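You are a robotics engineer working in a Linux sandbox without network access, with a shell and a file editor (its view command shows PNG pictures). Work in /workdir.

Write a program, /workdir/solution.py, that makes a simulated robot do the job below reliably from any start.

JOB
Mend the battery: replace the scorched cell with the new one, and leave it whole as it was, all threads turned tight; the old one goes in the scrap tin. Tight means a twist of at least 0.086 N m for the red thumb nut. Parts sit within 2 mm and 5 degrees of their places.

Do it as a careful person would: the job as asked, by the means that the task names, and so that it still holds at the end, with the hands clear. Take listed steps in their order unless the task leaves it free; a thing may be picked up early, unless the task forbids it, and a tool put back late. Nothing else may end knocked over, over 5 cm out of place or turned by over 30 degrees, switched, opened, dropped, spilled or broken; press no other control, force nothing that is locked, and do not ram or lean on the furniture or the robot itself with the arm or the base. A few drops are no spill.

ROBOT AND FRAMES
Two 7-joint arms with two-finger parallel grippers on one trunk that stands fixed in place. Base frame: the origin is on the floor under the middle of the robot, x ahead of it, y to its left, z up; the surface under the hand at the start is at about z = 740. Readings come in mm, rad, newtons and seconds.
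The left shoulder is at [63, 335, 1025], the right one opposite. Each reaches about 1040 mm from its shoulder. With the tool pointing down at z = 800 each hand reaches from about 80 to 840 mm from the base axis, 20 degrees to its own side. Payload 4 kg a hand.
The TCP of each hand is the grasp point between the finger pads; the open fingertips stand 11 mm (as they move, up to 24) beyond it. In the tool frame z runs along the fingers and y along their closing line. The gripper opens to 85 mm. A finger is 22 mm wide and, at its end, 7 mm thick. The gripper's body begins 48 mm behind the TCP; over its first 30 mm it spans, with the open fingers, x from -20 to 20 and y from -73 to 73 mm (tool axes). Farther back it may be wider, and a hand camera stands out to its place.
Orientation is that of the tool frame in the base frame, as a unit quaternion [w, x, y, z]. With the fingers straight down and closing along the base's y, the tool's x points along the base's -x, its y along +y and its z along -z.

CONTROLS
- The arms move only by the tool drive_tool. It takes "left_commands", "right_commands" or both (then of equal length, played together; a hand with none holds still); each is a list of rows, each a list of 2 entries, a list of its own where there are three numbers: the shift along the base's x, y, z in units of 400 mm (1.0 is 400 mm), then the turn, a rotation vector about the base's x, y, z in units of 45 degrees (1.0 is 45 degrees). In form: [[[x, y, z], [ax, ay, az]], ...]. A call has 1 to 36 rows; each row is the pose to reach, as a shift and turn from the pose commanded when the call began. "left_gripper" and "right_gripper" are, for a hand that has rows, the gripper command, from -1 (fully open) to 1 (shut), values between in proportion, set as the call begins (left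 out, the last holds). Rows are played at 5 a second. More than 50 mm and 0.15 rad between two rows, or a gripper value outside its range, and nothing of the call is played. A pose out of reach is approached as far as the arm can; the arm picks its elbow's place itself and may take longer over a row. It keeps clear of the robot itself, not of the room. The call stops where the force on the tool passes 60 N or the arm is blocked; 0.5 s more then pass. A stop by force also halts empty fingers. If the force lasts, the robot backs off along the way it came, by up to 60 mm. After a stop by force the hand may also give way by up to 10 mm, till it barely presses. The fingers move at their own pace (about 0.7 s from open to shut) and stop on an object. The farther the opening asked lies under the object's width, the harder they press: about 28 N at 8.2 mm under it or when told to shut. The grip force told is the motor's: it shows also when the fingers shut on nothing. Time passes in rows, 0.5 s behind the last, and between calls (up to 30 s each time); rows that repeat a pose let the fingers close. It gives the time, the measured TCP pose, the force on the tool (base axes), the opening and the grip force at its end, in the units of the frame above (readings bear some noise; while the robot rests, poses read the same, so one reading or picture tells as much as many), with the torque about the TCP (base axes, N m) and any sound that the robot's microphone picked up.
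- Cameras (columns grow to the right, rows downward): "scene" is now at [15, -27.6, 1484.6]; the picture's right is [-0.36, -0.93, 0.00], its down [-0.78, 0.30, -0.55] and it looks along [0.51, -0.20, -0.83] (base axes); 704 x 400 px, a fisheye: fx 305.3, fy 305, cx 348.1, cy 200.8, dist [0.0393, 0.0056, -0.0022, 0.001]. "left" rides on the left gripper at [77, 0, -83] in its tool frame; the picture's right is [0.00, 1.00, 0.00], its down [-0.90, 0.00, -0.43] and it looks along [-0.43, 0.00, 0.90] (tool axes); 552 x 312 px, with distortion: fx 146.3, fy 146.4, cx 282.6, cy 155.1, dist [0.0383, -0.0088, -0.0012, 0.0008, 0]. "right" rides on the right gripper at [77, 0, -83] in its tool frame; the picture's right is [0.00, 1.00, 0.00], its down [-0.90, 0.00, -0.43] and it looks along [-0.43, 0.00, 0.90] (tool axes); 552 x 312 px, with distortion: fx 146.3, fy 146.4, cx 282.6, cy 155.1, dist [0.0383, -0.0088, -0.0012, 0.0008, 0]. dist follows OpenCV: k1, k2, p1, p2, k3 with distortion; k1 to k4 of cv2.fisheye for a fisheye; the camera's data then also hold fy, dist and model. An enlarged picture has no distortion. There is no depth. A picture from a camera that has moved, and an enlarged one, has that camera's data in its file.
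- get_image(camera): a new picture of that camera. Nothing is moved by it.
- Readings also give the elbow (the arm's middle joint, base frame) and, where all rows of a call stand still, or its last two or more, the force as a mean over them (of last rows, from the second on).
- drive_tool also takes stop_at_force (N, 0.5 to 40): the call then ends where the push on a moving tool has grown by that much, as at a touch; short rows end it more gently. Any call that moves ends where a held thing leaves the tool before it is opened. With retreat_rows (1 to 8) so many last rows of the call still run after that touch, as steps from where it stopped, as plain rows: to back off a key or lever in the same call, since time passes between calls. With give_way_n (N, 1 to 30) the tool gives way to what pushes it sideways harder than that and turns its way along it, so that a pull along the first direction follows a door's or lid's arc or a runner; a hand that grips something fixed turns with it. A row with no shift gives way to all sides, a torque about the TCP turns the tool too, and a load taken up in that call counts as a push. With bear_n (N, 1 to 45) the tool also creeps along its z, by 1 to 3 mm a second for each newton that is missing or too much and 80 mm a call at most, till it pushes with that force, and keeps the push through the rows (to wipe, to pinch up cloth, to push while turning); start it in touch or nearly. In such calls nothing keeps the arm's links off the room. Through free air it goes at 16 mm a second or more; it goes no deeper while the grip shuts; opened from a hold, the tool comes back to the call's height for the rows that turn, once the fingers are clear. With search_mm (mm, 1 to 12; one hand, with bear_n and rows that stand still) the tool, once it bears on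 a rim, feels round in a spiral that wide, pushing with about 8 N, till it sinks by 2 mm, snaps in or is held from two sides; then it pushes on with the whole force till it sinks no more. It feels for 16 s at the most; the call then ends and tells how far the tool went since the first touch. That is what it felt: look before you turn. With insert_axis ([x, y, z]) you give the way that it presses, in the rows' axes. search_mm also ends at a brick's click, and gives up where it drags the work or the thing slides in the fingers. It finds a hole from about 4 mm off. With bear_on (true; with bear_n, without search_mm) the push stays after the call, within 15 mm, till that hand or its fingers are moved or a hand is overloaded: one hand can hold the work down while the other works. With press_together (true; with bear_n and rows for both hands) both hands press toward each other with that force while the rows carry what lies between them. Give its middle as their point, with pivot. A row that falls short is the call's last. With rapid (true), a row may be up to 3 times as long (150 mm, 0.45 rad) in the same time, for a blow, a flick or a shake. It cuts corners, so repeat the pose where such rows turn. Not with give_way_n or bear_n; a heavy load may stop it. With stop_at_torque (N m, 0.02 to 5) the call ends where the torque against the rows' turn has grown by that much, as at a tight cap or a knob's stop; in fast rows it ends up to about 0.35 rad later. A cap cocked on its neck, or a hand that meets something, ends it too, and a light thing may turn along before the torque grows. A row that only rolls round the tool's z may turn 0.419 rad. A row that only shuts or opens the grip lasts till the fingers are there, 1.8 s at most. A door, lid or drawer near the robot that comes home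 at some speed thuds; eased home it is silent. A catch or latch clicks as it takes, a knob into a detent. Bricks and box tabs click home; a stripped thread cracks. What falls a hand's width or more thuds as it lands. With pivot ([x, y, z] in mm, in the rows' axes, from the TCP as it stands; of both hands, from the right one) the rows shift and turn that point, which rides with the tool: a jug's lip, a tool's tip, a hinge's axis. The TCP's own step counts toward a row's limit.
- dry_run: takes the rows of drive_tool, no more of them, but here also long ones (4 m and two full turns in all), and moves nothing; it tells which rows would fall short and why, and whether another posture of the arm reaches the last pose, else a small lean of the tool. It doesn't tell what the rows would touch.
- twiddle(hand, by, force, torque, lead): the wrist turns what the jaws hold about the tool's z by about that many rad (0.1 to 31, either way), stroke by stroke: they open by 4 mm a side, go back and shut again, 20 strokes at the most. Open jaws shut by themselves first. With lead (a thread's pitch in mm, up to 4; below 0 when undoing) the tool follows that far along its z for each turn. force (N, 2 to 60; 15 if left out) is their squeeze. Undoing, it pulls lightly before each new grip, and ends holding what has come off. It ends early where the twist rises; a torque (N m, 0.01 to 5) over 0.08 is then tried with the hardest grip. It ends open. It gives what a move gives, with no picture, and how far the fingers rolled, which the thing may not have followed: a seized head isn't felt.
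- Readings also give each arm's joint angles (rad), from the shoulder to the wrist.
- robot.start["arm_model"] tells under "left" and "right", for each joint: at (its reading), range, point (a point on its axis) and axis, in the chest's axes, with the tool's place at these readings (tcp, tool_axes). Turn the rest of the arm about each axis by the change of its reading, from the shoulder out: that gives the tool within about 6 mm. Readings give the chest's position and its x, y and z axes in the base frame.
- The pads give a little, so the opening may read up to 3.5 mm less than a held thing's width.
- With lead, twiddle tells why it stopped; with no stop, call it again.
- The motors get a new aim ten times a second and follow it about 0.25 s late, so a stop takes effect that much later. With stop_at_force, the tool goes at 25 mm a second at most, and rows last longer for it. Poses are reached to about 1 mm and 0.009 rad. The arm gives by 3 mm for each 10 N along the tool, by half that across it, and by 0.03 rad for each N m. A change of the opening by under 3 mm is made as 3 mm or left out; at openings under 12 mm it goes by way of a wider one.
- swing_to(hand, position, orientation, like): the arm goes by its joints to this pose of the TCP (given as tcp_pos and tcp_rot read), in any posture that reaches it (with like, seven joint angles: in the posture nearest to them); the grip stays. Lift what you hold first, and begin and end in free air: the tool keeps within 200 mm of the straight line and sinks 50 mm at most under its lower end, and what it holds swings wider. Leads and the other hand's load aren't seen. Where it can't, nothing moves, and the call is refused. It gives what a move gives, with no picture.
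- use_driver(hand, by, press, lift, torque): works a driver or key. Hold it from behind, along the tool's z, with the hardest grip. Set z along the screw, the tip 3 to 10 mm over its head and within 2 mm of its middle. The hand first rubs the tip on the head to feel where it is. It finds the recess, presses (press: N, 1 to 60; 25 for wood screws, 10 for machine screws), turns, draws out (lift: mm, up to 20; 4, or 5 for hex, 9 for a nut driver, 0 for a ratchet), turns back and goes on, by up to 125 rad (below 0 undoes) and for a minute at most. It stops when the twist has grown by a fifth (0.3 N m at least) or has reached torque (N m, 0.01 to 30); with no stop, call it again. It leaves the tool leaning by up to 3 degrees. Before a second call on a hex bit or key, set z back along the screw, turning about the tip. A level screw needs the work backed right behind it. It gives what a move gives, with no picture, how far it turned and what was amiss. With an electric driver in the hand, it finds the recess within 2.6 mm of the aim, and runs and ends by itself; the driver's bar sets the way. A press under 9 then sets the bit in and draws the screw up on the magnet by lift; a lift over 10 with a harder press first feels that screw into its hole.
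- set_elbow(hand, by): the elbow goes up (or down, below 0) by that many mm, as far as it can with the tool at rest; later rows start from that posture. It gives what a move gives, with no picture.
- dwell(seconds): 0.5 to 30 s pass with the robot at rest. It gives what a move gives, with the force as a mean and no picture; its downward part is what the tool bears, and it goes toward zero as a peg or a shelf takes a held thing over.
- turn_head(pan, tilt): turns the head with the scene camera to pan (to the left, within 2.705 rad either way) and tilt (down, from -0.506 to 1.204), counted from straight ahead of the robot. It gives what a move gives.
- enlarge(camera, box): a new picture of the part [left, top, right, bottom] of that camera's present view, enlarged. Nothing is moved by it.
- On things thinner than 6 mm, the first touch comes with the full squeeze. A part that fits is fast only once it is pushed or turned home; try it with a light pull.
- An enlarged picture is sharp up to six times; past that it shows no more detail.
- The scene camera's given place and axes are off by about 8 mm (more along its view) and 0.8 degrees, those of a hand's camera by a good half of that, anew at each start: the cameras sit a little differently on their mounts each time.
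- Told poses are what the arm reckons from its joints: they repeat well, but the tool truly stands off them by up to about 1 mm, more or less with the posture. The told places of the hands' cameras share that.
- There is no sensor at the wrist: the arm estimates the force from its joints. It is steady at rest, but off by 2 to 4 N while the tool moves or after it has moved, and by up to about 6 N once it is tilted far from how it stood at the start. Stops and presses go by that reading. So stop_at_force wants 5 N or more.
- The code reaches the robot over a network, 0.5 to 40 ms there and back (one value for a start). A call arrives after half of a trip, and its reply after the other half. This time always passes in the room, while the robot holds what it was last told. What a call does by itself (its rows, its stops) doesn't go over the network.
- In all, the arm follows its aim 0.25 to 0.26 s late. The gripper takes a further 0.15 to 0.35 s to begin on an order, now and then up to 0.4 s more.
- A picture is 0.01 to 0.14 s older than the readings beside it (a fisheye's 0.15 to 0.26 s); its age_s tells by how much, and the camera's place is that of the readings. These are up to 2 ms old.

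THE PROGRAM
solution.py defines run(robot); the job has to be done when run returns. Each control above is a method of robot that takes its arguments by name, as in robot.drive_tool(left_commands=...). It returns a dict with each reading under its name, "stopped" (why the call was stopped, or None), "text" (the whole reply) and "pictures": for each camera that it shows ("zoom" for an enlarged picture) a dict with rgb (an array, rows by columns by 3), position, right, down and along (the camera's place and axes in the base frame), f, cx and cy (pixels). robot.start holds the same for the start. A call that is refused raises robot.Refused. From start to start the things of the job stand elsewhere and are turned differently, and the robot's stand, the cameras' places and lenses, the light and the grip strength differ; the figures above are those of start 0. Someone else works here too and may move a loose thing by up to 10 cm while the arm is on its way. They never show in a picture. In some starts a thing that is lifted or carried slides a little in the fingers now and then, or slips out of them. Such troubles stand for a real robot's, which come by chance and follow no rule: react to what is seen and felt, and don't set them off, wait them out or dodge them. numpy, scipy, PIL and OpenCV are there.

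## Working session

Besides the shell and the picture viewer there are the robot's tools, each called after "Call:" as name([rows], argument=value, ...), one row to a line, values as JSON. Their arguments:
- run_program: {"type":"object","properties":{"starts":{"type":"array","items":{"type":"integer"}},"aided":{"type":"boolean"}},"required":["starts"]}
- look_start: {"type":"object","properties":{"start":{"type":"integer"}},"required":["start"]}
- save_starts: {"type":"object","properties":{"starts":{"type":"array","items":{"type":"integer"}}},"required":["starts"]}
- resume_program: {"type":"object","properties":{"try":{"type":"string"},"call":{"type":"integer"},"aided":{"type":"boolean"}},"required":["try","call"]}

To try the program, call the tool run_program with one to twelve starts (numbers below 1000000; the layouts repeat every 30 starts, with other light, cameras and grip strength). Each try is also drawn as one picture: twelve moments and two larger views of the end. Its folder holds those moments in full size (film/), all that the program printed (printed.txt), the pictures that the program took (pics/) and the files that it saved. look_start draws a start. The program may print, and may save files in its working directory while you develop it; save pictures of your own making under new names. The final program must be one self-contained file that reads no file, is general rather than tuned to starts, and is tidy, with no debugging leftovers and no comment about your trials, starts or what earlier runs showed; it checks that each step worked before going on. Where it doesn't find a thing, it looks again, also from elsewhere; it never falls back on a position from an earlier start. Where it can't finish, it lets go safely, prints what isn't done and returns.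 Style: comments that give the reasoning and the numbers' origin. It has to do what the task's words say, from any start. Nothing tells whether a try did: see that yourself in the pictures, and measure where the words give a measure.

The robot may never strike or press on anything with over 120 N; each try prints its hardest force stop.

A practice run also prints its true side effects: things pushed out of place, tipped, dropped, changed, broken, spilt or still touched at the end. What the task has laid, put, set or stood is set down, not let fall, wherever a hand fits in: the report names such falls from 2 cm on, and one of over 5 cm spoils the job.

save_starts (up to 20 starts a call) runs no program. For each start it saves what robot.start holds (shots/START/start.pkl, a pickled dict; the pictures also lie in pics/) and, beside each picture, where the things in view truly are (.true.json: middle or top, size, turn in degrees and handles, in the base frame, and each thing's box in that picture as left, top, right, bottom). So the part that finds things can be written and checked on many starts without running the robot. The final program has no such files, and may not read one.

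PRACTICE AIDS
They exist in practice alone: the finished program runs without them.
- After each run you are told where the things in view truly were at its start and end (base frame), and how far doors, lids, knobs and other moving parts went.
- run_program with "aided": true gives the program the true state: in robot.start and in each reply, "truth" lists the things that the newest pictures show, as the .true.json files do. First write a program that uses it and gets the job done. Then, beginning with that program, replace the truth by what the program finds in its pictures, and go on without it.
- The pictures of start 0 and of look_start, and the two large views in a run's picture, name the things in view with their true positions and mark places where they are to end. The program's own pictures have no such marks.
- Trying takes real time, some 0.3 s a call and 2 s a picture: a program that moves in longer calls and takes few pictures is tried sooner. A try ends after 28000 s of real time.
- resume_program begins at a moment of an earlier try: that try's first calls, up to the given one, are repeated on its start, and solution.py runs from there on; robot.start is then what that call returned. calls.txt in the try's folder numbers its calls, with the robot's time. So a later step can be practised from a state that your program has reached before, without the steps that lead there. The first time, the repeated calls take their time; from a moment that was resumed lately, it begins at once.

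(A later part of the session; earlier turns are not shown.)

```bash
cd /workdir; cat src/a_head.py src/b_see.py
```

```text
"""Mend the battery: open the case, swap the scorched cell for the new one, close it tight.

The right hand does the work and its camera does all the seeing; the left hand holds the case
down while the old cell is pulled out. Lengths are in mm, angles in degrees unless said otherwise.
"""
from functools import partial

import cv2
import numpy as np
from scipy.optimize import least_squares
from scipy.spatial.transform import Rotation

# Heights in the base frame, from the bench and the sizes of the parts.
TABLE_Z = 740.0
BOARD_Z = 750.0                 # the green kit board is 10 thick
PEG_Z = BOARD_Z + 6             # the wooden pegs on it
FEEDER_Z = TABLE_Z + 76         # the dark label feeder left of the board
CELL_Z = BOARD_Z + 15           # axis of a cell in its slot
BAR_Z = BOARD_Z + 25            # underside of the clamp bar on its posts
RIM_Z = BOARD_Z + 33            # rim of the case, underside of the lid
LID_TOP_Z = RIM_Z + 4
STUD_Z = BOARD_Z + 44           # tips of the two threaded studs
SAFE_Z = FEEDER_Z + 40          # TCP height at which fingers and any held part pass over everything

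STUDS = (-62.0, 62.0)           # along the case, from its middle
SLOTS = (-36.0, 0.0, 36.0)
CELL_LENGTH = 65.0
PITCH = 0.8                     # M5 thread
THREAD = 2200                   # degrees from a tight nut to a free one: 4.9 of thread
ATTEMPTS = 5                    # at each step
UP = np.array([0.0, 0.0, 1.0])


class Trouble(Exception):
    """A step did not work and could not be put right."""


# ---------------------------------------------------------------- geometry

def turned(vector):
    """Rotation matrix of a rotation vector in rad."""
    return Rotation.from_rotvec(vector).as_matrix()


def about(axis, degrees):
    return turned(np.radians(degrees) * np.asarray(axis, float))


def wrap(degrees, period=360):
    return (degrees + period / 2) % period - period / 2


class Pose:
    """A place and a set of axes (the columns), of a part or of the tool."""

    def __init__(self, at, axes):
        self.at = np.array(at, float)
        self.axes = np.array(axes, float)

    @staticmethod
    def flat(x, y, z, yaw):
        return Pose([x, y, z], about(UP, yaw))

    def __call__(self, points):
        return np.asarray(points, float) @ self.axes.T + self.at

    def __mul__(self, other):
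        return Pose(self(other.at), self.axes @ other.axes)

    def inverse(self):
        return Pose(-self.at @ self.axes, self.axes.T)

    def shifted(self, by):
        return Pose(self.at + by, self.axes)

    def raised(self, by):
        return self.shifted(by * UP)

    @property
    def yaw(self):
        """Heading of the y axis less 90 degrees: the tool and a flat part both read plainly."""
        return np.degrees(np.arctan2(-self.axes[0, 1], self.axes[1, 1]))

    @property
    def tilt(self):
        return np.degrees(np.arccos(min(1.0, abs(self.axes[2, 2]))))


HALF_TURN = Pose.flat(0, 0, 0, 180)


def apart(one, other):
    """Distance between two poses, seen from above."""
    return np.linalg.norm((one.at - other.at)[:2])


def hand_down(x, y, z, yaw):
    """Tool pointing straight down. At yaw 0 the camera is on the robot's side, at 90 on the right."""
    return Pose([x, y, z], about(UP, yaw) @ np.diag([-1.0, 1.0, -1.0]))


def box(xs, ys, zs):
    return np.array([[x, y, z] for x in xs for y in ys for z in zs], float)


def prism(length, width, height, corner=0.0):
    """Points that span an upright body with rounded corners, its foot's middle at the origin."""
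    angle = np.radians(np.arange(7.5, 360, 15))
    round_ = np.stack([np.cos(angle), np.sin(angle)], 1)
    ring = np.unique(np.sign(round_) * [length / 2 - corner, width / 2 - corner] + corner * round_, axis=0)
    return np.array([[x, y, z] for x, y in ring for z in (0.0, height)])


def tip_reach(opening):
    """How far the fingertips stand beyond the TCP: 11 when open, 24 when shut (links 57 long)."""
    return np.sqrt(57.15 ** 2 - (opening / 2 - 5) ** 2) - 32.1


def finger_blocks(opening, margin=0.0):
    """Convex blocks (tool frame) that cover each finger: its pad, then the links up to the body."""
    inner, tip, m = opening / 2, tip_reach(opening), margin
    blocks = []
    for side in (-1, 1):
        pad = box((-11 - m, 11 + m), (inner - m, inner + 7 + m), (tip + m, tip - 38))
        links = np.vstack([box((-11 - m, 11 + m), (inner - m, inner + 8 + m), (tip - 16,)),
                           box((-16 - m, 16 + m), (inner - m, inner + 26 + m), (tip - 46,)),
                           box((-20 - m, 20 + m), (inner - m, 66 + opening / 12 + m), (-52,))])
        blocks += [pad * [1, side, 1], links * [1, side, 1]]
    return blocks


# ---------------------------------------------------------------- seeing

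def colours(rgb):
    """Colour classes of pixels. Differences are taken per unit of brightness, so shade does not
    matter; each bound lies between what the parts and their surroundings give in any light."""
    r, g, b = rgb[..., 0], rgb[..., 1], rgb[..., 2]
    total = r + g + b + 30
    green = g - np.maximum(r, b) > 0.015 * total
    blue = (b - r > 0.05 * total) & (g > r) & ~green
    warm = r - g > 0.14 * total
    red = (r - g > 0.25 * total) & (g - b < 0.22 * (r - b))
    grey = ~(green | blue | warm)
    white = grey & (total > 330)
    return dict(green=green, blue=blue, warm=warm, red=red, grey=grey, white=white,
                cell=blue | red, burnt=warm | (grey & (total < 230)), labelled=warm | white)


class Part:
    """A part: the convex body that the camera sees, its colour class, and whether it is lighter
    (shade 1) or darker (-1) than other things of that class. `grip` is the height of the TCP over
    its origin, `width` its width between the fingers, `room` the rectangles it needs to be parked."""

    def __init__(self, name, points, colour, shade=0, top=0.0, foot=0.0, grip=0.0, width=0.0, room=()):
        self.name, self.points, self.colour, self.shade = name, points, colour, shade
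        self.top, self.foot, self.grip, self.width, self.room = top, foot, grip, width, room
        self.size = np.ptp(points, axis=0)
        self.middle = (points.max(0) + points.min(0)) / 2

    def hand(self, pose):
        """The tool's pose for the usual grip: x along the part's x, fingers closing along its y."""
        return pose * Pose([0, 0, self.grip], np.diag([1.0, -1.0, -1.0]))


# Origins lie in the middle of the underside; a cell's is its centre, with x toward the red + end.
# The grip heights keep the fingertips (24.3 beyond the TCP) 1.5 to 3.7 over what the part rests on.
ROD = prism(18.4, 18.4, 63.5, 9.2)[:, [2, 0, 1]] - [31.75, 0, 0]        # a cell without its 1.5 long + pole
KNURL = prism(21.7, 21.7, 7.8, 10.85) + [0, 0, 4]       # the nut's disc stands on a 4 high collar
SHANK = np.vstack([prism(3.2, 3.2, 0, 1.6),             # what shines of a stud: its flat tip (the origin)
                   prism(5.1, 5.1, 3.8, 2.55) - [0, 0, 7.3]])       # and the thread down to the lid
BOARD = Part("board", prism(300, 360, 0), "green")
CASE = Part("case", prism(150, 84, 33), "labelled", top=44)      # orange, with a white label
STUD = Part("stud", SHANK, "grey", shade=1)
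TIN = Part("scrap tin", prism(100, 60, 22, 8), "grey", top=22)
LID = Part("lid", prism(150, 84, 4), "grey", shade=-1, top=28, grip=32, width=14, room=[(150, 84)])
BAR = Part("clamp bar", prism(138, 14, 8), "white", shade=1, top=8, grip=26, width=14, room=[(138, 14), (24, 42)])
NUTS = [Part(name, KNURL, "warm", top=12, grip=25.8, width=21.5, room=[(30, 48)])
        for name in ("left nut", "right nut")]
NEW_CELL, OLD_CELL = CELLS = [Part(name, ROD, colour, top=9, foot=-9, grip=19, width=18.3, room=[(95, 42)])
                              for name, colour in (("new cell", "cell"), ("scorched cell", "burnt"))]


class View:
    """An undistorted picture of the hand camera, with the tool's pose at the time."""

    def __init__(self, picture, tool, opening, mount):
        self.rgb = cv2.GaussianBlur(picture["rgb"].astype(np.float32), (0, 0), 0.8)
        self.told = Pose(picture["position"], np.array([picture[k] for k in ("right", "down", "along")]).T)
        self.f, self.centre = picture["f"], np.array([picture["cx"], picture["cy"]])
        self.tool, self.opening = tool, opening
        self.hiding = []            # point sets of bodies that stand in front, such as a held part
        self.remount(mount)

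    def remount(self, mount):
        """Correct the camera's told pose by its error on the mount (shift and turn, tool axes)."""
        axes = self.tool.axes
        self.camera = Pose(self.told.at + axes @ mount[:3], turned(axes @ mount[3:]) @ self.told.axes)

    def project(self, points):
        seen = (points - self.camera.at) @ self.camera.axes
        return seen[..., :2] / np.maximum(seen[..., 2:], 1.0) * self.f + self.centre

    def depth(self, points):
        return (points - self.camera.at) @ self.camera.axes[:, 2]

    def open_part(self, margin):
        """Mask of the pixels that neither the gripper nor a held part covers."""
        mask = np.ones(self.rgb.shape[:2], np.float32)
        body = box((-40, 20 + margin), (-75, 75), (-70, -46 + margin))
        for block in [self.tool(b) for b in finger_blocks(self.opening, margin) + [body]] + self.hiding:
            cv2.fillConvexPoly(mask, cv2.convexHull(self.project(block).round().astype(np.int32)), 0)
        return mask

    def sample(self, image, pixels):
        pixels = pixels.astype(np.float32)
        return cv2.remap(image, pixels[..., 0], pixels[..., 1], cv2.INTER_LINEAR, borderValue=0)

    def along_top(self, cell, start, end):
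        """Colours on a strip along the top of a cell, between two places on its axis."""
        strip = box(np.linspace(start, end, 12), (-4, -2, 0, 2, 4), (8,))
        return self.sample(self.rgb, self.project(cell(strip))[None])[0]

    def red_end_first(self, cell):
        """The cell's pose, turned so that x points to its red cap, the last 10 of the + end."""
        back, front = (self.along_top(cell, end - 3, end + 3) for end in (-27.5, 27.5))
        redness = [np.median((rgb[:, 0] - rgb[:, 1]) / (rgb.sum(1) + 30)) for rgb in (back, front)]
        return cell if redness[1] > redness[0] else cell * HALF_TURN


def outline(view, points):
    """Points on the outline of a convex body, about 120 in all, with their outward directions."""
    pixels = view.project(points)
    order = cv2.convexHull(pixels.astype(np.float32), returnPoints=False)[:, 0]
    ahead = np.roll(order, -1)
    sides = pixels[ahead] - pixels[order]
    lengths = np.linalg.norm(sides, axis=1)
    ends = np.cumsum(lengths)
    way = (np.arange(120) + 0.5) / 120 * ends[-1]
    side = np.searchsorted(ends, way)
    back = ((ends[side] - way) / lengths[side])[:, None]
    on_body = points[ahead[side]] * (1 - back) + points[order[side]] * back
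    normals = sides[side][:, ::-1] * [1, -1] / lengths[side][:, None]
    normals *= np.sign(np.sum(normals * (view.project(on_body) - pixels.mean(0)), axis=1))[:, None]
    return on_body, normals


def find_edges(view, part, pose, span, margin):
    """Look across the part's expected outline, `span` to either side, for the steepest step from
    its colour to another. Gives the outline points that have one (part frame), their outward
    directions, the pixels found, and how many outline points were in plain view."""
    points, normals = outline(view, pose(part.points))
    pixels = view.project(points)
    half = int(np.clip(span * view.f / np.median(view.depth(points)), 2, 60)) + 3
    steps = np.arange(-half, half + 1)
    lines = pixels[:, None] + steps[None, :, None] * normals[:, None]
    rgb = view.sample(view.rgb, lines)
    free = view.sample(view.open_part(margin), lines) > 0.99
    inside = colours(rgb)[part.colour]
    light = np.log(rgb.sum(2) + 30)
    leaves = inside[:, :-4] & (~inside[:, 4:] | (part.shade * (light[:, :-4] - light[:, 4:]) > 0.3))
    slope = np.linalg.norm(rgb[:, 2:] - rgb[:, :-2], axis=2)[:, 1:-1]
    plain = free[:, :-4] & free[:, 4:]
    peak = (slope >= np.roll(slope, 1, 1)) & (slope >= np.roll(slope, -1, 1))
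    score = (slope * (peak & plain & leaves))[:, 1:-1]
    best = score.argmax(1) + 1
    row = np.arange(len(points))
    left, top, right = slope[row, best - 1], slope[row, best], slope[row, best + 1]
    offset = steps[best + 2] + (left - right) / np.minimum(2 * (left - 2 * top + right), -1e-6)
    visible = plain[:, half - 2]
    found = visible & (score.max(1) > 6)        # grain alone gives steps of 2 to 4 grey levels
    return (pose.inverse()(points[found]), normals[found],
            (pixels + offset[:, None] * normals)[found], visible.sum())


def misfit(view, pose, edges):
    """Distances in mm between the posed outline and the edges found."""
    local, normals, pixels, _ = edges
    points = pose(local)
    return np.sum((view.project(points) - pixels) * normals, axis=1) * view.depth(points) / view.f


def nudged(pose, step):
    return pose * Pose(step[:3], turned(np.radians(step[3:])))


# How far a pose may stray from its first guess: along and about the part's x, y, z (0: not at all).
FLAT = (30, 30, 0, 0, 0, 30)
LYING = (30, 30, 10, 0, 10, 30)
FALLEN = (30, 30, 10, 10, 10, 30)
SLID = (0, 1, 10, 0, 0, 0)
GRIPPED = (10, 1, 10, 0, 10, 1)     # flat pads leave it free to slide and swing between them


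def matches(part, pose, view, play=0.0):
    """The points of the part's outline (part frame) that lie on an edge, and how many are in view."""
    edges = find_edges(view, part, pose, 1.2 + play, 1.5)
    return edges[0][np.abs(misfit(view, pose, edges)) < 0.4 + play + 0.7 * view.depth(pose.at) / view.f], edges[3]


def agreement(part, pose, views, play=0.0):
    """The share of the part's visible outline that lies on an edge in the views."""
    found = [matches(part, pose, view, play) for view in views]
    return sum(len(hits) for hits, _ in found) / max(sum(count for _, count in found), 30 * len(views))


def end_shows(part, pose, view):
    """Whether an end of the part is where the pose has it: its sides alone agree all along its length."""
    return part in NUTS or np.sum(np.abs(matches(part, pose, view)[0][:, 0]) > part.size[0] / 2 - 2.5) >= 4


def fit(part, guess, views, slack, span):
    """Move a pose until the part's outline lies on the edges in the views, looking for them first
    within `span` and then ever closer. Gives the pose and its agreement."""
    slack = np.array(slack, float) * [1, 1, 1, 1, 1, part not in (STUD, *NUTS)]     # a round one shows no turn
    free = slack > 0
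    step = np.zeros(6)
    for width in [span, span] + [w for w in (5.0, 2.5, 1.2) if w < span] + [1.2]:
        edges = [find_edges(v, part, nudged(guess, step), width, 1.5) for v in views]

        def residuals(values):
            step[free] = values
            pose = nudged(guess, step)
            # The guess weighs as much as one edge point that is good to 0.5 mm.
            return np.concatenate([misfit(v, pose, e) for v, e in zip(views, edges)]
                                  + [0.5 * values / slack[free]])

        step[free] = least_squares(residuals, step[free], loss="cauchy", f_scale=width / 4, max_nfev=12).x
    pose = nudged(guess, step)
    return pose, agreement(part, pose, views)


def fit_mount(views, lid):
    """The camera's error on its mount, from views of the closed case taken with the hand turned,
    shifted and raised: only the true mount lets one lid and its two nuts explain them all."""
    def bodies(values):
        pose = nudged(lid, [values[6], values[7], 0, 0, 0, values[8]])
        return [(LID, pose)] + [(NUTS[i], pose * Pose.flat(*values[9 + 2 * i:11 + 2 * i] + [stud, 0], 4, 0))
                                for i, stud in enumerate(STUDS)]

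    def mount(values):
        return np.r_[values[:3], np.radians(values[3:6])]

    def errors(values):
        for view in views:
            view.remount(mount(values))
        return np.concatenate([misfit(view, pose, e) * (1 if part is LID else 0.5)
                               for view, found in zip(views, edges) for (part, pose), e in zip(bodies(values), found)])

    def residuals(values):
        # Cauchy's loss for the edges alone; the mount is told to be off by some 5 mm and 0.5 degrees.
        error, scale = errors(values), width / 4
        return np.r_[np.sign(error) * scale * np.sqrt(np.log1p((error / scale) ** 2)),
                     values * 0.5 / ([5] * 3 + [0.5] * 3 + [30] * 3 + [1] * 4)]

    values = np.zeros(13)
    for width in (14.0, 9.0, 5.0, 2.5, 1.2):
        edges = [[find_edges(v, part, pose, width, 1 + width / 2) for part, pose in bodies(values)] for v in views]
        values = least_squares(residuals, values, max_nfev=15).x
        error = np.median(np.abs(errors(values)))
    return mount(values), bodies(values)[0][1], error
```

```bash
cd /workdir; cat src/c_map.py src/d_arm.py
```

```text
# ---------------------------------------------------------------- the bench from above

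CELL_MM = 2.0       # grid of the maps; it spans all that the right hand reaches on its side
GRID = np.stack(np.meshgrid(np.arange(160, 820, CELL_MM), np.arange(-820, -140, CELL_MM), indexing="ij"), -1)


def from_above(views, z):
    """Colours on GRID at height z, each from the view that looks down on it most steeply,
    and the mask of what was seen at all."""
    points = np.dstack([GRID, np.full(GRID.shape[:2], z)])
    rgb = np.zeros(points.shape, np.float32)
    nearest = np.full(GRID.shape[:2], np.inf)
    for view in views:
        pixels = view.project(points)
        away = np.linalg.norm(GRID - view.camera.at[:2], axis=2)
        take = (view.sample(view.open_part(5), pixels) > 0.99) & (away < nearest)
        rgb[take], nearest[take] = view.sample(view.rgb, pixels)[take], away[take]
    return rgb, np.isfinite(nearest)


def greenness(rgb):
    return (rgb[..., 1] - np.maximum(rgb[..., 0], rgb[..., 2])) / (rgb.sum(-1) + 30)


def outside_by(points, pose, size):
    """Distance of points (x, y) from a rectangle of that size round the pose; 0 inside."""
    local = (points - pose.at[:2]) @ about(UP, pose.yaw)[:2, :2]
    return np.linalg.norm(np.maximum(np.abs(local) - np.asarray(size[:2]) / 2, 0), axis=-1)


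def stamp(size, yaw, reach):
    """The same distance on a small grid, for use as a filter kernel."""
    steps = CELL_MM * np.arange(-int(reach / CELL_MM), int(reach / CELL_MM) + 1)
    return outside_by(np.stack(np.meshgrid(steps, steps, indexing="ij"), -1), Pose.flat(0, 0, 0, yaw), size)


def hand_points(opening):
    """Points all over the fingers, the gripper's body and what is mounted on it (tool frame)."""
    blocks = finger_blocks(opening) + [box((-45, 45), (-45, 45), (-78, -200)),      # body
                                       box((-75, 104), (-22, 22), (-62, -115)),     # camera and its opposite
                                       box((0, 90), (-47, 47), (-130, -200))]       # wrist housing
    share = np.linspace(0, 1, 9)[:, None, None, None]
    return np.vstack([(b[:, None] * share + b[None] * (1 - share)).reshape(-1, 3) for b in blocks])


def headroom(heights, tool, opening):
    """How far the hand's lowest point stands over the height map; below 0 it would hit."""
    points = tool(hand_points(opening))
    index = np.round((points[:, :2] - GRID[0, 0]) / CELL_MM).astype(int)
    index = np.clip(index, 0, np.array(heights.shape) - 1)
    return np.min(points[:, 2] - heights[index[:, 0], index[:, 1]])


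class Bench:
    """What a survey shows: the green board, its bare patches, and where a part may be."""

    def __init__(self, views):
        self.views = views
        rgb, seen = from_above(views, BOARD_Z)
        green = colours(rgb)["green"] & seen
        _, labels, stats, _ = cv2.connectedComponentsWithStats(green.astype(np.uint8))
        green = np.isin(labels, 1 + np.flatnonzero(stats[1:, cv2.CC_STAT_AREA] > 600))
        if green.sum() * CELL_MM ** 2 < 0.3 * np.prod(BOARD.size[:2]):
            raise Trouble("the green board is not in view")
        (x, y), _, yaw = cv2.minAreaRect(GRID[green].astype(np.float32))
        self.board, _ = fit(BOARD, Pose.flat(x, y, BOARD_Z, wrap(yaw, 90)), views, FLAT, 12)
        self.beyond = outside_by(GRID, self.board, BOARD.size)
        # A peg is only three pixels wide and leaves them greenish, so bare means plainly green.
        self.bare = np.zeros_like(green)
        for view in views:
            hue = greenness(from_above([view], BOARD_Z)[0])
            self.bare |= hue > 0.45 * np.median(greenness(rgb)[green])
        # Round the board, light grey is bare table. The feeder begins at the dark face on the left.
        rgb, seen = from_above(views, TABLE_Z)
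        light = rgb.sum(2)
        table = np.median(light[seen & (self.beyond > 4) & (self.beyond < 30)])
        self.bare |= seen & (self.beyond > 0) & colours(rgb)["grey"] & (light > 0.6 * table)
        dark = seen & (self.past(GRID, 1, 1) > 6) & (light < 0.42 * table) & (GRID[..., 0] > x - 20)
        dark = cv2.morphologyEx(dark.astype(np.uint8), cv2.MORPH_OPEN, np.ones((9, 9)))
        self.feeder = np.maximum.accumulate(cv2.dilate(dark, np.ones((9, 3))), axis=1) > 0

    def past(self, points, axis, side):
        """How far points lie past one edge of the board: (0, 1) is the far one, (1, 1) the left."""
        return side * (points[..., :2] - self.board.at[:2]) @ self.board.axes[:2, axis] - BOARD.size[axis] / 2

    def ground(self, pose):
        return BOARD_Z if outside_by(pose.at[:2], self.board, BOARD.size) == 0 else TABLE_Z

    def heights(self, things, lying=None):
        """Height map with the known things on it. The wall is at least 40 right of the board. The
        leaflet leans back by 36 degrees from a foot at least 40 behind the board, and behind any
        part that is there (`lying`: its points)."""
        foot = 40 if lying is None else max(40, self.past(lying, 0, 1).max() + 4)
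        heights = TABLE_Z + np.maximum(self.past(GRID, 0, 1) - foot, 0) / np.tan(np.radians(36))
        heights[self.beyond < 1] = BOARD_Z
        heights[self.feeder] = np.maximum(heights[self.feeder], FEEDER_Z)
        heights[GRID[..., 1] < self.board(BOARD.points)[:, 1].min() - 40] = 2000
        for part, pose in things.items():
            under = outside_by(GRID, pose, part.size) < 2
            heights[under] = np.maximum(heights[under], pose.at[2] + part.top)
        return heights

    def search(self, part, z, taken):
        """Likely poses of a part whose origin is at height z, best first: its outline is to be
        filled with its colour and a band round it free of it."""
        rgb, seen = from_above(self.views, z + part.middle[2])
        classes = colours(rgb)
        match = classes["red" if part in NUTS else part.colour].astype(float)
        if part in (LID, TIN, BAR):     # as grey as the table, so only the board tells anything
            match = np.where(classes["green"], 0.0, np.where(self.beyond > 0, 0.5, match if part is BAR else 1.0))
        match = np.where(seen, match, 0.3).astype(np.float32)
        yaws = [0] if part in NUTS else np.arange(-180, 0, 5)
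        scores = []
        for yaw in yaws:
            away = stamp(part.size - 4, yaw, np.hypot(*part.size[:2]) / 2 + 14)
            body, band = away == 0, (away > 4) & (away < 12)
            scores.append(cv2.filter2D(match, -1, body / body.sum() - band / band.sum()))
        score, which = np.max(scores, 0), np.argmax(scores, 0)
        score[self.beyond > 110] = 0
        for other, pose in taken.items():
            score[outside_by(GRID, pose, other.size) < 4] = 0
        poses = []
        while score.max() > 0.25 and len(poses) < 3:
            spot = np.unravel_index(score.argmax(), score.shape)
            poses.append(Pose.flat(*GRID[spot], z, yaws[which[spot]]))
            score[outside_by(GRID, poses[-1], part.size) < 8] = 0
        return poses

    def free_spots(self, part, things, near):
        """For each way round, the best bare place on the board for a part, with its score: how
        clear it is of the rest (up to 12), less a little for the way from `near`."""
        edge = (outside_by(GRID, self.board, BOARD.size - 12) > 0) & (self.beyond < 10)     # is no obstacle
        room = CELL_MM * cv2.distanceTransform((self.bare | edge).astype(np.uint8), cv2.DIST_L2, 5)
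        inside = -np.max([self.past(GRID, axis, side) for axis in (0, 1) for side in (-1, 1)], 0)
        # The lid may overhang, with its middle 15 inside the edge at least.
        room = np.minimum(room, np.minimum(inside + 27, 9 + inside / 6) if part is LID else inside)
        for other, pose in things.items():
            # The case creeps while its nuts are turned, and the fingers need room beside a cell.
            # To come near these counts three times as much as to lie on pegs.
            room = np.minimum(room, 3 * (outside_by(GRID, pose, other.size) - {CASE: 12, NEW_CELL: 16}.get(other, 5)))
        room = np.minimum(room, 12).astype(np.float32)
        spots = []
        for yaw in near.yaw + np.arange(-90, 90, 15):
            body = np.any([stamp(size, yaw, 88) == 0 for size in part.room], 0)
            score = cv2.erode(room, body.astype(np.uint8)) - 0.02 * np.linalg.norm(GRID - near.at[:2], axis=2)
            spot = np.unravel_index(score.argmax(), score.shape)
            spots += [(score[spot], Pose.flat(*GRID[spot], BOARD_Z - part.foot, yaw + flip)) for flip in (0, 180)]
        return spots

# ---------------------------------------------------------------- moving and looking

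SHOULDERS = dict(left=np.array([63, 335, 1025]), right=np.array([63, -335, 1025]))


def bearing(pose):
    """Heading of a place from the right shoulder."""
    x, y, _ = pose.at - SHOULDERS["right"]
    return np.degrees(np.arctan2(y, x))


def spare_reach(side, tool):
    """The wrist is 310 behind the TCP, and gets no farther than 730 from the shoulder."""
    return 730 - np.linalg.norm(tool([0, 0, -310]) - SHOULDERS[side])


def wind(tool):
    """How far the right wrist is wound from the middle of its range (about 175 either way)."""
    return wrap(tool.yaw - bearing(tool) - 154)


def wound(pose, z, degrees):
    """The tool straight down over a place, with the wrist wound that far."""
    return hand_down(*pose.at[:2], z, bearing(pose) + 154 + degrees)


class Arm:
    """One arm: its latest readings, and moves to poses in the base frame."""

    def __init__(self, robot, side):
        self.robot, self.side = robot, side
        self.holds = None           # width of what is carried
        self.note(robot.start)

    def note(self, reply):
        def reading(name):
            return reply[self.side + "_" + name]

        self.pose = Pose(reading("tcp_pos"), Rotation.from_quat(np.roll(reading("tcp_rot"), -1)).as_matrix())
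        self.opening, self.joints, self.elbow = reading("grip_width"), reading("joint angles"), reading("elbow")
        self.force, self.stopped = np.linalg.norm(reading("wrist_force")), reply.get("stopped") or ""
        if self.holds and self.opening < self.holds - 5:
            self.holds = None
            raise Trouble("it slipped out of the fingers")

    def call(self, control, **arguments):
        self.note(getattr(self.robot, control)(hand=self.side, **arguments))

    def play(self, rows, opening=None, **options):
        """Rows of (shift, rotation vector in rad). The last is repeated, for the arm to settle."""
        options[self.side + "_commands"] = [[(shift / 400).tolist(), (turn / (np.pi / 4)).tolist()]
                                            for shift, turn in rows + rows[-1:]]
        if opening is not None:
            options[self.side + "_gripper"] = float(np.clip(1 - 2 * opening / 85, -1, 1))
        self.note(self.robot.drive_tool(**options))

    def fingers(self, opening):
        self.holds = None
        self.play([(np.zeros(3), np.zeros(3))], opening)

    def roll(self, degrees, rise=0.0):
        """Turn about the vertical. Faster than 0.2 rad a row, the arm would swing its elbow."""
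        shares = np.linspace(0, 1, int(abs(np.radians(degrees)) / 0.2) + 2)[1:]
        self.play([(share * rise * UP, share * np.radians(degrees) * UP) for share in shares])

    def turn_to(self, goal):
        """The turn about the vertical that leads to a pose; the right wrist goes the way it can."""
        if self.side == "left":
            return wrap(goal.yaw - self.pose.yaw)
        joint = np.degrees(self.joints[6])
        now = joint + wrap(wind(self.pose) - joint)
        return wind(goal) - now + bearing(goal) - bearing(self.pose)

    def way(self, goal, stride=35.0):
        """Poses on the straight way to a goal, at most `stride` and 0.14 rad apart."""
        shift, turn = goal.at - self.pose.at, self.turn_to(goal)
        lean = Rotation.from_matrix(about(UP, -turn) @ goal.axes @ self.pose.axes.T).as_rotvec()
        count = int(max(np.linalg.norm(shift) / stride, (abs(np.radians(turn)) + np.linalg.norm(lean)) / 0.14)) + 1
        return [Pose(self.pose.at + share * shift, about(UP, share * turn) @ turned(share * lean) @ self.pose.axes)
                for share in np.linspace(0, 1, count + 1)[1:]]

    def move(self, goal, opening=None, stride=35.0, **options):
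        """Go straight to a pose, in calls of 21 rows, which keeps each call's turn under a half."""
        start, poses = self.pose, self.way(goal, stride)
        while poses:
            batch, poses = poses[:21], poses[21:]
            self.play([(pose.at - start.at, Rotation.from_matrix(pose.axes @ start.axes.T).as_rotvec())
                       for pose in batch], opening, **options)
            start = batch[-1]
            if self.stopped:
                return

    def swing(self, goal, like):
        """Go by the joints, which may change the arm's posture."""
        self.call("swing_to", position=goal.at.tolist(), like=list(like),
                  orientation=np.roll(Rotation.from_matrix(goal.axes).as_quat(), 1).tolist())

    def go(self, goal, opening=None):
        """A move through free air, which has to arrive. If it is held up, the hand goes back."""
        start = self.pose
        for _ in range(2):
            self.move(goal, opening)
            if np.linalg.norm(goal.at - self.pose.at) < 5 and abs(wrap(goal.yaw - self.pose.yaw)) < 5:
                return
            if self.stopped or self.force > 12:     # twice what the estimate may be off
                break
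        reason = self.stopped or "it is held up or out of reach"
        self.move(start)
        raise Trouble(f"the {self.side} hand did not arrive: {reason}")

    def feel(self, goal, stride=2.0, guard=9.0, way=-UP):
        """A slow move that ends at a touch; True if nothing was in the way. The force is only
        estimated, so a stop counts when the next try gets no farther."""
        for _ in range(6):
            before = self.pose.at
            self.move(goal, stride=stride, stop_at_force=guard)
            short = (goal.at - self.pose.at) @ way
            if not self.stopped:
                if short > 2:       # the arm is soft and gave before the force was reached: unload it
                    self.move(self.pose.shifted(-short * way))
                return short <= 2
            if np.linalg.norm(self.pose.at - before) < 1:
                break
        return False


class Eye:
    """The right hand's camera."""

    def __init__(self, robot, arm):
        self.robot, self.arm = robot, arm
        self.mount = np.zeros(6)
        self.lens = View(robot.get_image(camera="right")["pictures"]["right"], arm.pose, arm.opening, self.mount)
        self.in_tool = arm.pose.inverse() * self.lens.told

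    def look(self, points=None, margin=0.0):
        """An enlarged picture of some points and a margin round them, or of all there is to see."""
        size = np.array(self.lens.rgb.shape[1::-1])
        low, high = np.zeros(2), size
        if points is not None:
            self.lens.camera = self.arm.pose * self.in_tool
            pixels = self.lens.project(points)
            pad = 6 + margin * self.lens.f / np.median(self.lens.depth(points))
            low = np.clip(pixels.min(0) - pad, 0, size - 52)        # 52 rows are enlarged six times
            high = np.clip(pixels.max(0) + pad, low + 52, size)
        picture = self.robot.enlarge(camera="right", box=[int(edge) for edge in (*low, *high)])["pictures"]["zoom"]
        return View(picture, self.arm.pose, self.arm.opening, self.mount)
```

```bash
cd /workdir; cat src/e_job.py
```

```text
# ---------------------------------------------------------------- handling parts

LEFT_REST = hand_down(375, 100, 1060, 0)        # clear of the right hand's camera and elbow


class Hands:
    """Finding, picking up and putting down the parts, and what is known of where they are."""

    def __init__(self, robot):
        self.right, self.left = Arm(robot, "right"), Arm(robot, "left")
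        self.eye = Eye(robot, self.right)
        self.bench = None
        self.things = {}                    # poses of the case and of all that lies about
        self.fitted = {LID, BAR, OLD_CELL, *NUTS}       # what is in its place in the battery
        self.astray = set()                 # parts that have slipped out and fallen somewhere
        self.slot = None                    # pose of the scorched cell in the case
        self.undone = dict.fromkeys(NUTS, 0)            # how far each nut is turned from tight
        self.held = self.grasp = None       # the part in the right hand, and its pose in the tool frame
        self.close_views = []               # the pictures of the latest close look
        self.surveys = 0
        self.attempt = 0                    # at the present step; later attempts try other ways

    def seat(self, part):
        """Where a part belongs in the battery."""
        case = self.things[CASE]
        if part in CELLS:
            return case * self.slot
        if part in NUTS:
            height = LID_TOP_Z - BOARD_Z + PITCH * np.clip(self.undone[part], 0, THREAD) / 360
            return case * Pose.flat(STUDS[NUTS.index(part)], 0, height, 0)
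        return case.raised((RIM_Z if part is LID else BAR_Z) - BOARD_Z)

    def over_case(self, pose):
        return outside_by(pose.at[:2], self.things[CASE], CASE.size) == 0

    def forget(self, part):
        """A part is no longer where it was."""
        self.things.pop(part, None)
        self.fitted.discard(part)
        self.astray.discard(part)

    def others(self, *parts):
        return {part: pose for part, pose in self.things.items() if part not in parts}

    # ------------------------------------------------ getting about

    def rise(self):
        if self.right.pose.at[2] < SAFE_Z - 3:
            self.right.go(self.right.pose.raised(SAFE_Z - self.right.pose.at[2]))

    def travel(self, goal, opening=None):
        """To a pose at the safe height or above; by the board's middle if the wall is in the way.
        The map has wall and leaflet as near as they can be, so past that the hand feels its way."""
        arm = self.right
        goal = goal.raised(max(SAFE_Z - goal.at[2], 0))
        self.rise()
        if self.bench:
            heights, width = self.bench.heights({}), opening or arm.opening
            if min(headroom(heights, pose, width) for pose in arm.way(goal)) < 0:
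                middle = Pose([*self.bench.board.at[:2], goal.at[2]], goal.axes)
                arm.go(Pose(middle.at, arm.pose.axes), opening)
                arm.go(middle)
                way = (goal.at - middle.at) / max(apart(goal, middle), 1)
                if headroom(heights, goal, width) < 0 and not arm.feel(goal, stride=12, way=way):
                    arm.go(middle)
                    raise Trouble("there is no room for the hand")
        arm.go(goal, opening)
        self.mind_elbow()

    def mind_elbow(self):
        """Rolling the wrist tips the elbow sideways, where the wall is; at its highest it is over the arm."""
        across = about(UP, -bearing(self.right.pose)) @ (self.right.elbow - SHOULDERS["right"])
        if abs(across[1]) > 130:
            self.right.call("set_elbow", by=200)

    def clear_hand(self, tool, opening, things):
        """A pose of the tool turned about the vertical by as little as keeps the hand off everything."""
        heights = self.bench.heights(things)
        poses = [Pose(tool.at, about(UP, turn) @ tool.axes) for turn in sorted(range(-180, 180, 15), key=abs)]
        poses = [pose for pose in poses if abs(wind(pose)) < 150]
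        return max(poses, key=lambda pose: min(headroom(heights, pose, opening), 0))

    # ------------------------------------------------ finding things

    def look(self, points=None, margin=0.0):
        view = self.eye.look(points, margin)
        if self.held:
            grown = (self.held.points - self.held.middle) * (1 + 6 / self.held.size) + self.held.middle
            view.hiding = [(self.right.pose * self.grasp)(grown)]
        return view

    def survey(self):
        """Two pictures of the whole bench, each time from slightly other places. With a part in the
        hand they are taken low, and from the sides, since the part hides what is under it."""
        x, y = self.bench.board.at[:2] if self.bench else (470, -450)
        x += (0, -40, 40)[self.surveys % 3]
        self.surveys += 1
        views = []
        for shift in (150, 60, -40) if self.held else (100, -40):
            self.travel(hand_down(x, y + shift, 900 if self.held else 1020, 90), None if self.held else 85)
            views.append(self.look())
        self.bench = Bench(views)

    def viewpoint(self, part, pose, opening):
        """From where a part is looked at: from over it, but from beside it when the lid is carried,
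        and from nearer the board's middle where the hand has no room or does not reach."""
        wish = part.hand(pose) if not self.held else Pose(pose.at, self.right.pose.axes)
        if self.held is LID:
            wish = LID.hand(pose).shifted(-110 * pose.axes[:, 1])
        heights = self.bench.heights({})
        for place in np.linspace(wish.at[:2], self.bench.board.at[:2], 9):
            tool = self.clear_hand(hand_down(*place, SAFE_Z, wish.yaw), opening, {})
            if headroom(heights, tool, opening) >= 0 and spare_reach("right", tool) > 10:
                break
        return tool

    def inspect(self, part, guess):
        """A part's pose from close by, or None if it is not near the guess."""
        opening = self.right.opening if self.held else 85 if part in (LID, CASE) else 40
        for _ in range(3):
            tool = self.viewpoint(part, guess, opening)
            self.travel(tool, None if self.held else opening)
            views = [self.look(guess(part.points), 15)]
            pose, quality = fit(part, guess, views, FLAT, 12)
            if (part in CELLS or part in self.astray) and quality > 0.15:
                # A cell may lie on pegs, a fallen part on anything: a second picture gives the height.
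                inward = np.copysign(70, (self.bench.board.at - pose.at)[:2] @ pose.axes[:2, 1]) * pose.axes[:, 1]
                self.travel(tool.shifted(inward * [1, 1, 0]))
                views.append(self.look(pose(part.points), 20))
                pose, quality = fit(part, pose, views, *((LYING, 8) if part in CELLS else (FALLEN, 12)))
                if part in CELLS:
                    pose = views[0].red_end_first(pose) * Pose.flat(0.75, 0, 0, 0)      # half its pole
            elif part in NUTS and part not in self.fitted and self.bench.ground(pose) != pose.at[2]:
                pose, quality = fit(part, pose.raised(self.bench.ground(pose) - pose.at[2]), views, FLAT, 12)
            # The tin is as grey as the table, so where it nears the board's edge its outline is lost.
            if quality > (0.28 if part is TIN else 0.4) and end_shows(part, pose, views[0]) and apart(pose, guess) < 12:
                self.close_views = views
                return pose
            if quality < 0.25:
                return None
            guess = pose
        return None

    def built_in(self, part, pose):
        """Whether what was taken for a loose part is its like in the battery: a nut or a good cell."""
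        likes = [self.seat(nut) for nut in self.fitted & set(NUTS)] if part in NUTS else []
        if part in CELLS and self.slot:
            likes = [self.things[CASE] * Pose.flat(along, 0, CELL_Z - BOARD_Z, 0)
                     for along in SLOTS if abs(along - self.slot.at[0]) > 1]
        return any(np.linalg.norm(pose.at - like.at) < 10 for like in likes)

    def find(self, part):
        """Look at a part where it was; if it is not there, search the bench, and for a fallen part
        the top of the case too. The closed case is found by its lid."""
        seen, lift = (LID, RIM_Z - BOARD_Z) if part is CASE and LID in self.fitted else (part, 0)
        before, level = self.things.get(part), BOARD_Z - part.foot + lift
        guesses = [before.raised(lift)] if before else self.bench.search(seen, level, self.things)
        for attempt in range(4):
            for guess in guesses:
                if before and part not in CELLS and abs(wrap(guess.yaw - before.yaw)) > 90:
                    guess = guess * HALF_TURN           # keep it the same way round
                pose = self.inspect(seen, guess)
                if pose and not self.built_in(part, pose):
                    self.things[part] = pose.raised(-lift)
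                    return self.things[part]
            if attempt < 3:
                self.survey()
                guesses = self.bench.search(seen, level, {} if attempt else self.others(part))
                if part in self.astray:
                    guesses += filter(self.over_case, self.bench.search(part, RIM_Z + 4 - part.foot, {}))
        raise Trouble(f"the {part.name} was not found")

    def check_grasp(self):
        """See whether a held nut or the lid has slid down the fingers, or the lid has swung. The
        bar and the cells show too little of their depth, and have no more than 6 to slide."""
        part, guess = self.held, self.right.pose * self.grasp
        if part in (LID, *NUTS):
            view = self.eye.look(guess(part.points), 14)
            for slack in (SLID, GRIPPED)[:1 + (part is LID)]:
                pose, quality = fit(part, guess, [view], slack, 8)
                if quality > 0.55:
                    self.grasp = self.right.pose.inverse() * pose
                    return

    # ------------------------------------------------ picking up and putting down

    def grip(self, part, pose, width):
        self.right.fingers(0)
        if abs(self.right.opening - width) > 3:
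            self.right.fingers(width + 8)
            raise Trouble(f"the fingers did not close on the {part.name}")
        self.right.holds = width
        self.held, self.grasp = part, self.right.pose.inverse() * pose
        self.grasp.at[1] = 0.0          # the fingers centre it

    def reach_down(self, tool, opening):
        self.travel(tool, opening)
        if not (self.right.feel(tool.raised(10), stride=10) and self.right.feel(tool)):
            if self.right.pose.at[2] > tool.at[2] + 3:
                raise Trouble("something is in the fingers' way")

    def pick(self, part, pose, tool=None, width=None):
        tool, width = tool or part.hand(pose), width or part.width
        self.reach_down(tool, width + (8.5 if part in CELLS else 13))
        if part in self.things:             # a loose part may have been moved since it was found
            view = self.look(pose(part.points), 10)
            seen, quality = fit(part, pose, [view], FLAT, 4)
            self.probe = (part.name, round(quality, 2), bool(end_shows(part, seen, view)), (pose.inverse() * seen).at)
            if quality < 0.35 or apart(seen, pose) > 5 or (width == part.width and not end_shows(part, seen, view)):
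                raise Trouble(f"the {part.name} is no longer where it was seen")
        self.grip(part, pose, width)
        self.forget(part)
        self.right.move(self.right.pose.raised(24), stride=2.5)     # slowly off studs and out of clips
        self.rise()

    def lower(self, goal, approach, guard=9.0):
        """Bring the held part down on a pose, till it bears; gives how much too high it then is.
        The last steps above `approach` are each aimed anew, which takes up the joints' play."""
        tool = goal * self.grasp.inverse()
        self.travel(tool)
        for height, stride in ((approach + 6, 10), (approach + 3, 2), (approach, 2)):
            if not self.right.feel(tool.raised(height), stride):
                break
        else:
            self.right.feel(tool.raised(-3 - 0.7 * guard), guard=guard)     # the arm gives 0.5 per N
        if self.right.pose.at[2] > tool.at[2] + 2.5:
            self.check_grasp()
        return (self.right.pose * self.grasp).at[2] - goal.at[2]

    def let_go(self):
        self.right.fingers(self.right.opening + 8.5)
        self.held = self.grasp = None

    def parking(self, part, grasp=None):
        """A free place for a part, where the hand can put it down and take it again. Room is kept
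        for the lid and the bar while the nuts come off."""
        things, case = self.others(part), self.things[CASE]
        for other in (LID, BAR, part) if part in NUTS and LID in self.fitted else (part,):
            heights = self.bench.heights(things)

            def worth(spot):
                score, pose = spot
                tools = [other.hand(pose)] + ([pose * grasp.inverse()] if grasp and other is part else [])
                return (score - sum(0.01 * abs(wind(tool) + 50) + 50 * (abs(wind(tool)) > 140)
                                    - 5 * min(headroom(heights, tool, other.width + 13), 0) for tool in tools))

            things[other] = max(self.bench.free_spots(other, things, case), key=worth)[1]
        return things[part]

    def put_down(self, place):
        """Set the held part down. A slide in the fingers or a peg makes it touch up to 7 early; if it
        is more, something has come to lie there, and another place is taken."""
        part = self.held
        for _ in range(3):
            if self.lower(place, approach=6) < 7:
                break
            self.survey()
            for other in (TIN, NEW_CELL):
                if other in self.others(part):
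                    self.find(other)
            place = self.parking(part, self.grasp)
        else:
            self.lower(place, approach=6)
        pose = self.right.pose * self.grasp
        self.things[part] = Pose.flat(*pose.at[:2], place.at[2], pose.yaw)
        self.let_go()
        self.rise()

    def pick_cell(self, part, skip):
        """Pick up a loose cell by the grip that has most room: from the sides, at its middle if
        possible, or else by its ends. `skip` passes over grips that have failed."""
        pose = self.find(part)
        heights = self.bench.heights(self.others(part), pose(part.points))
        rgb, seen = from_above(self.close_views[:1], PEG_Z)
        pegs = seen & colours(rgb)["grey"] & (outside_by(GRID, self.bench.board, BOARD.size - 8) == 0)
        pegs &= outside_by(GRID, pose, part.size) > 0
        heights[pegs] = np.maximum(heights[pegs], PEG_Z)
        grips = []
        for turn, shift in [(turn, shift) for turn in (0, 180) for shift in (0, -6, 6, -14, 14, -22, 22)] + [(90, 0), (-90, 0)]:
            width = CELL_LENGTH if abs(turn) == 90 else part.width
            tool = part.hand(pose * Pose.flat(shift, 0, tip_reach(width) - tip_reach(part.width), turn))
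            # Up to 3 higher, the fingertips still reach 2 below the cell's axis.
            lack = max(0.5 - min(headroom(heights, tool, opening) for opening in (width, width + 10)), 0)
            cost = min(lack, 3) + 10 * np.log1p(max(lack - 3, 0)) + 2 * (turn != 0) + 2 * (abs(shift) > 6)
            cost += 0.02 * abs(shift) + 20 * (abs(wind(tool)) > 160)
            grips.append((cost, len(grips), tool.raised(min(lack, 3)), width))
        self.pick(part, pose, *sorted(grips)[skip % 5][2:])

    def pick_up(self, part, skip=0):
        """Take a part from wherever it lies."""
        if part in CELLS:
            return self.pick_cell(part, skip)
        pose = self.find(part)
        if part in NUTS:
            tool = part.hand(Pose.flat(*pose.at, pose.yaw + 60 * skip))
            pose = Pose.flat(*pose.at, self.clear_hand(tool, part.width + 13, self.others(part)).yaw - 180)
        self.pick(part, pose)
```

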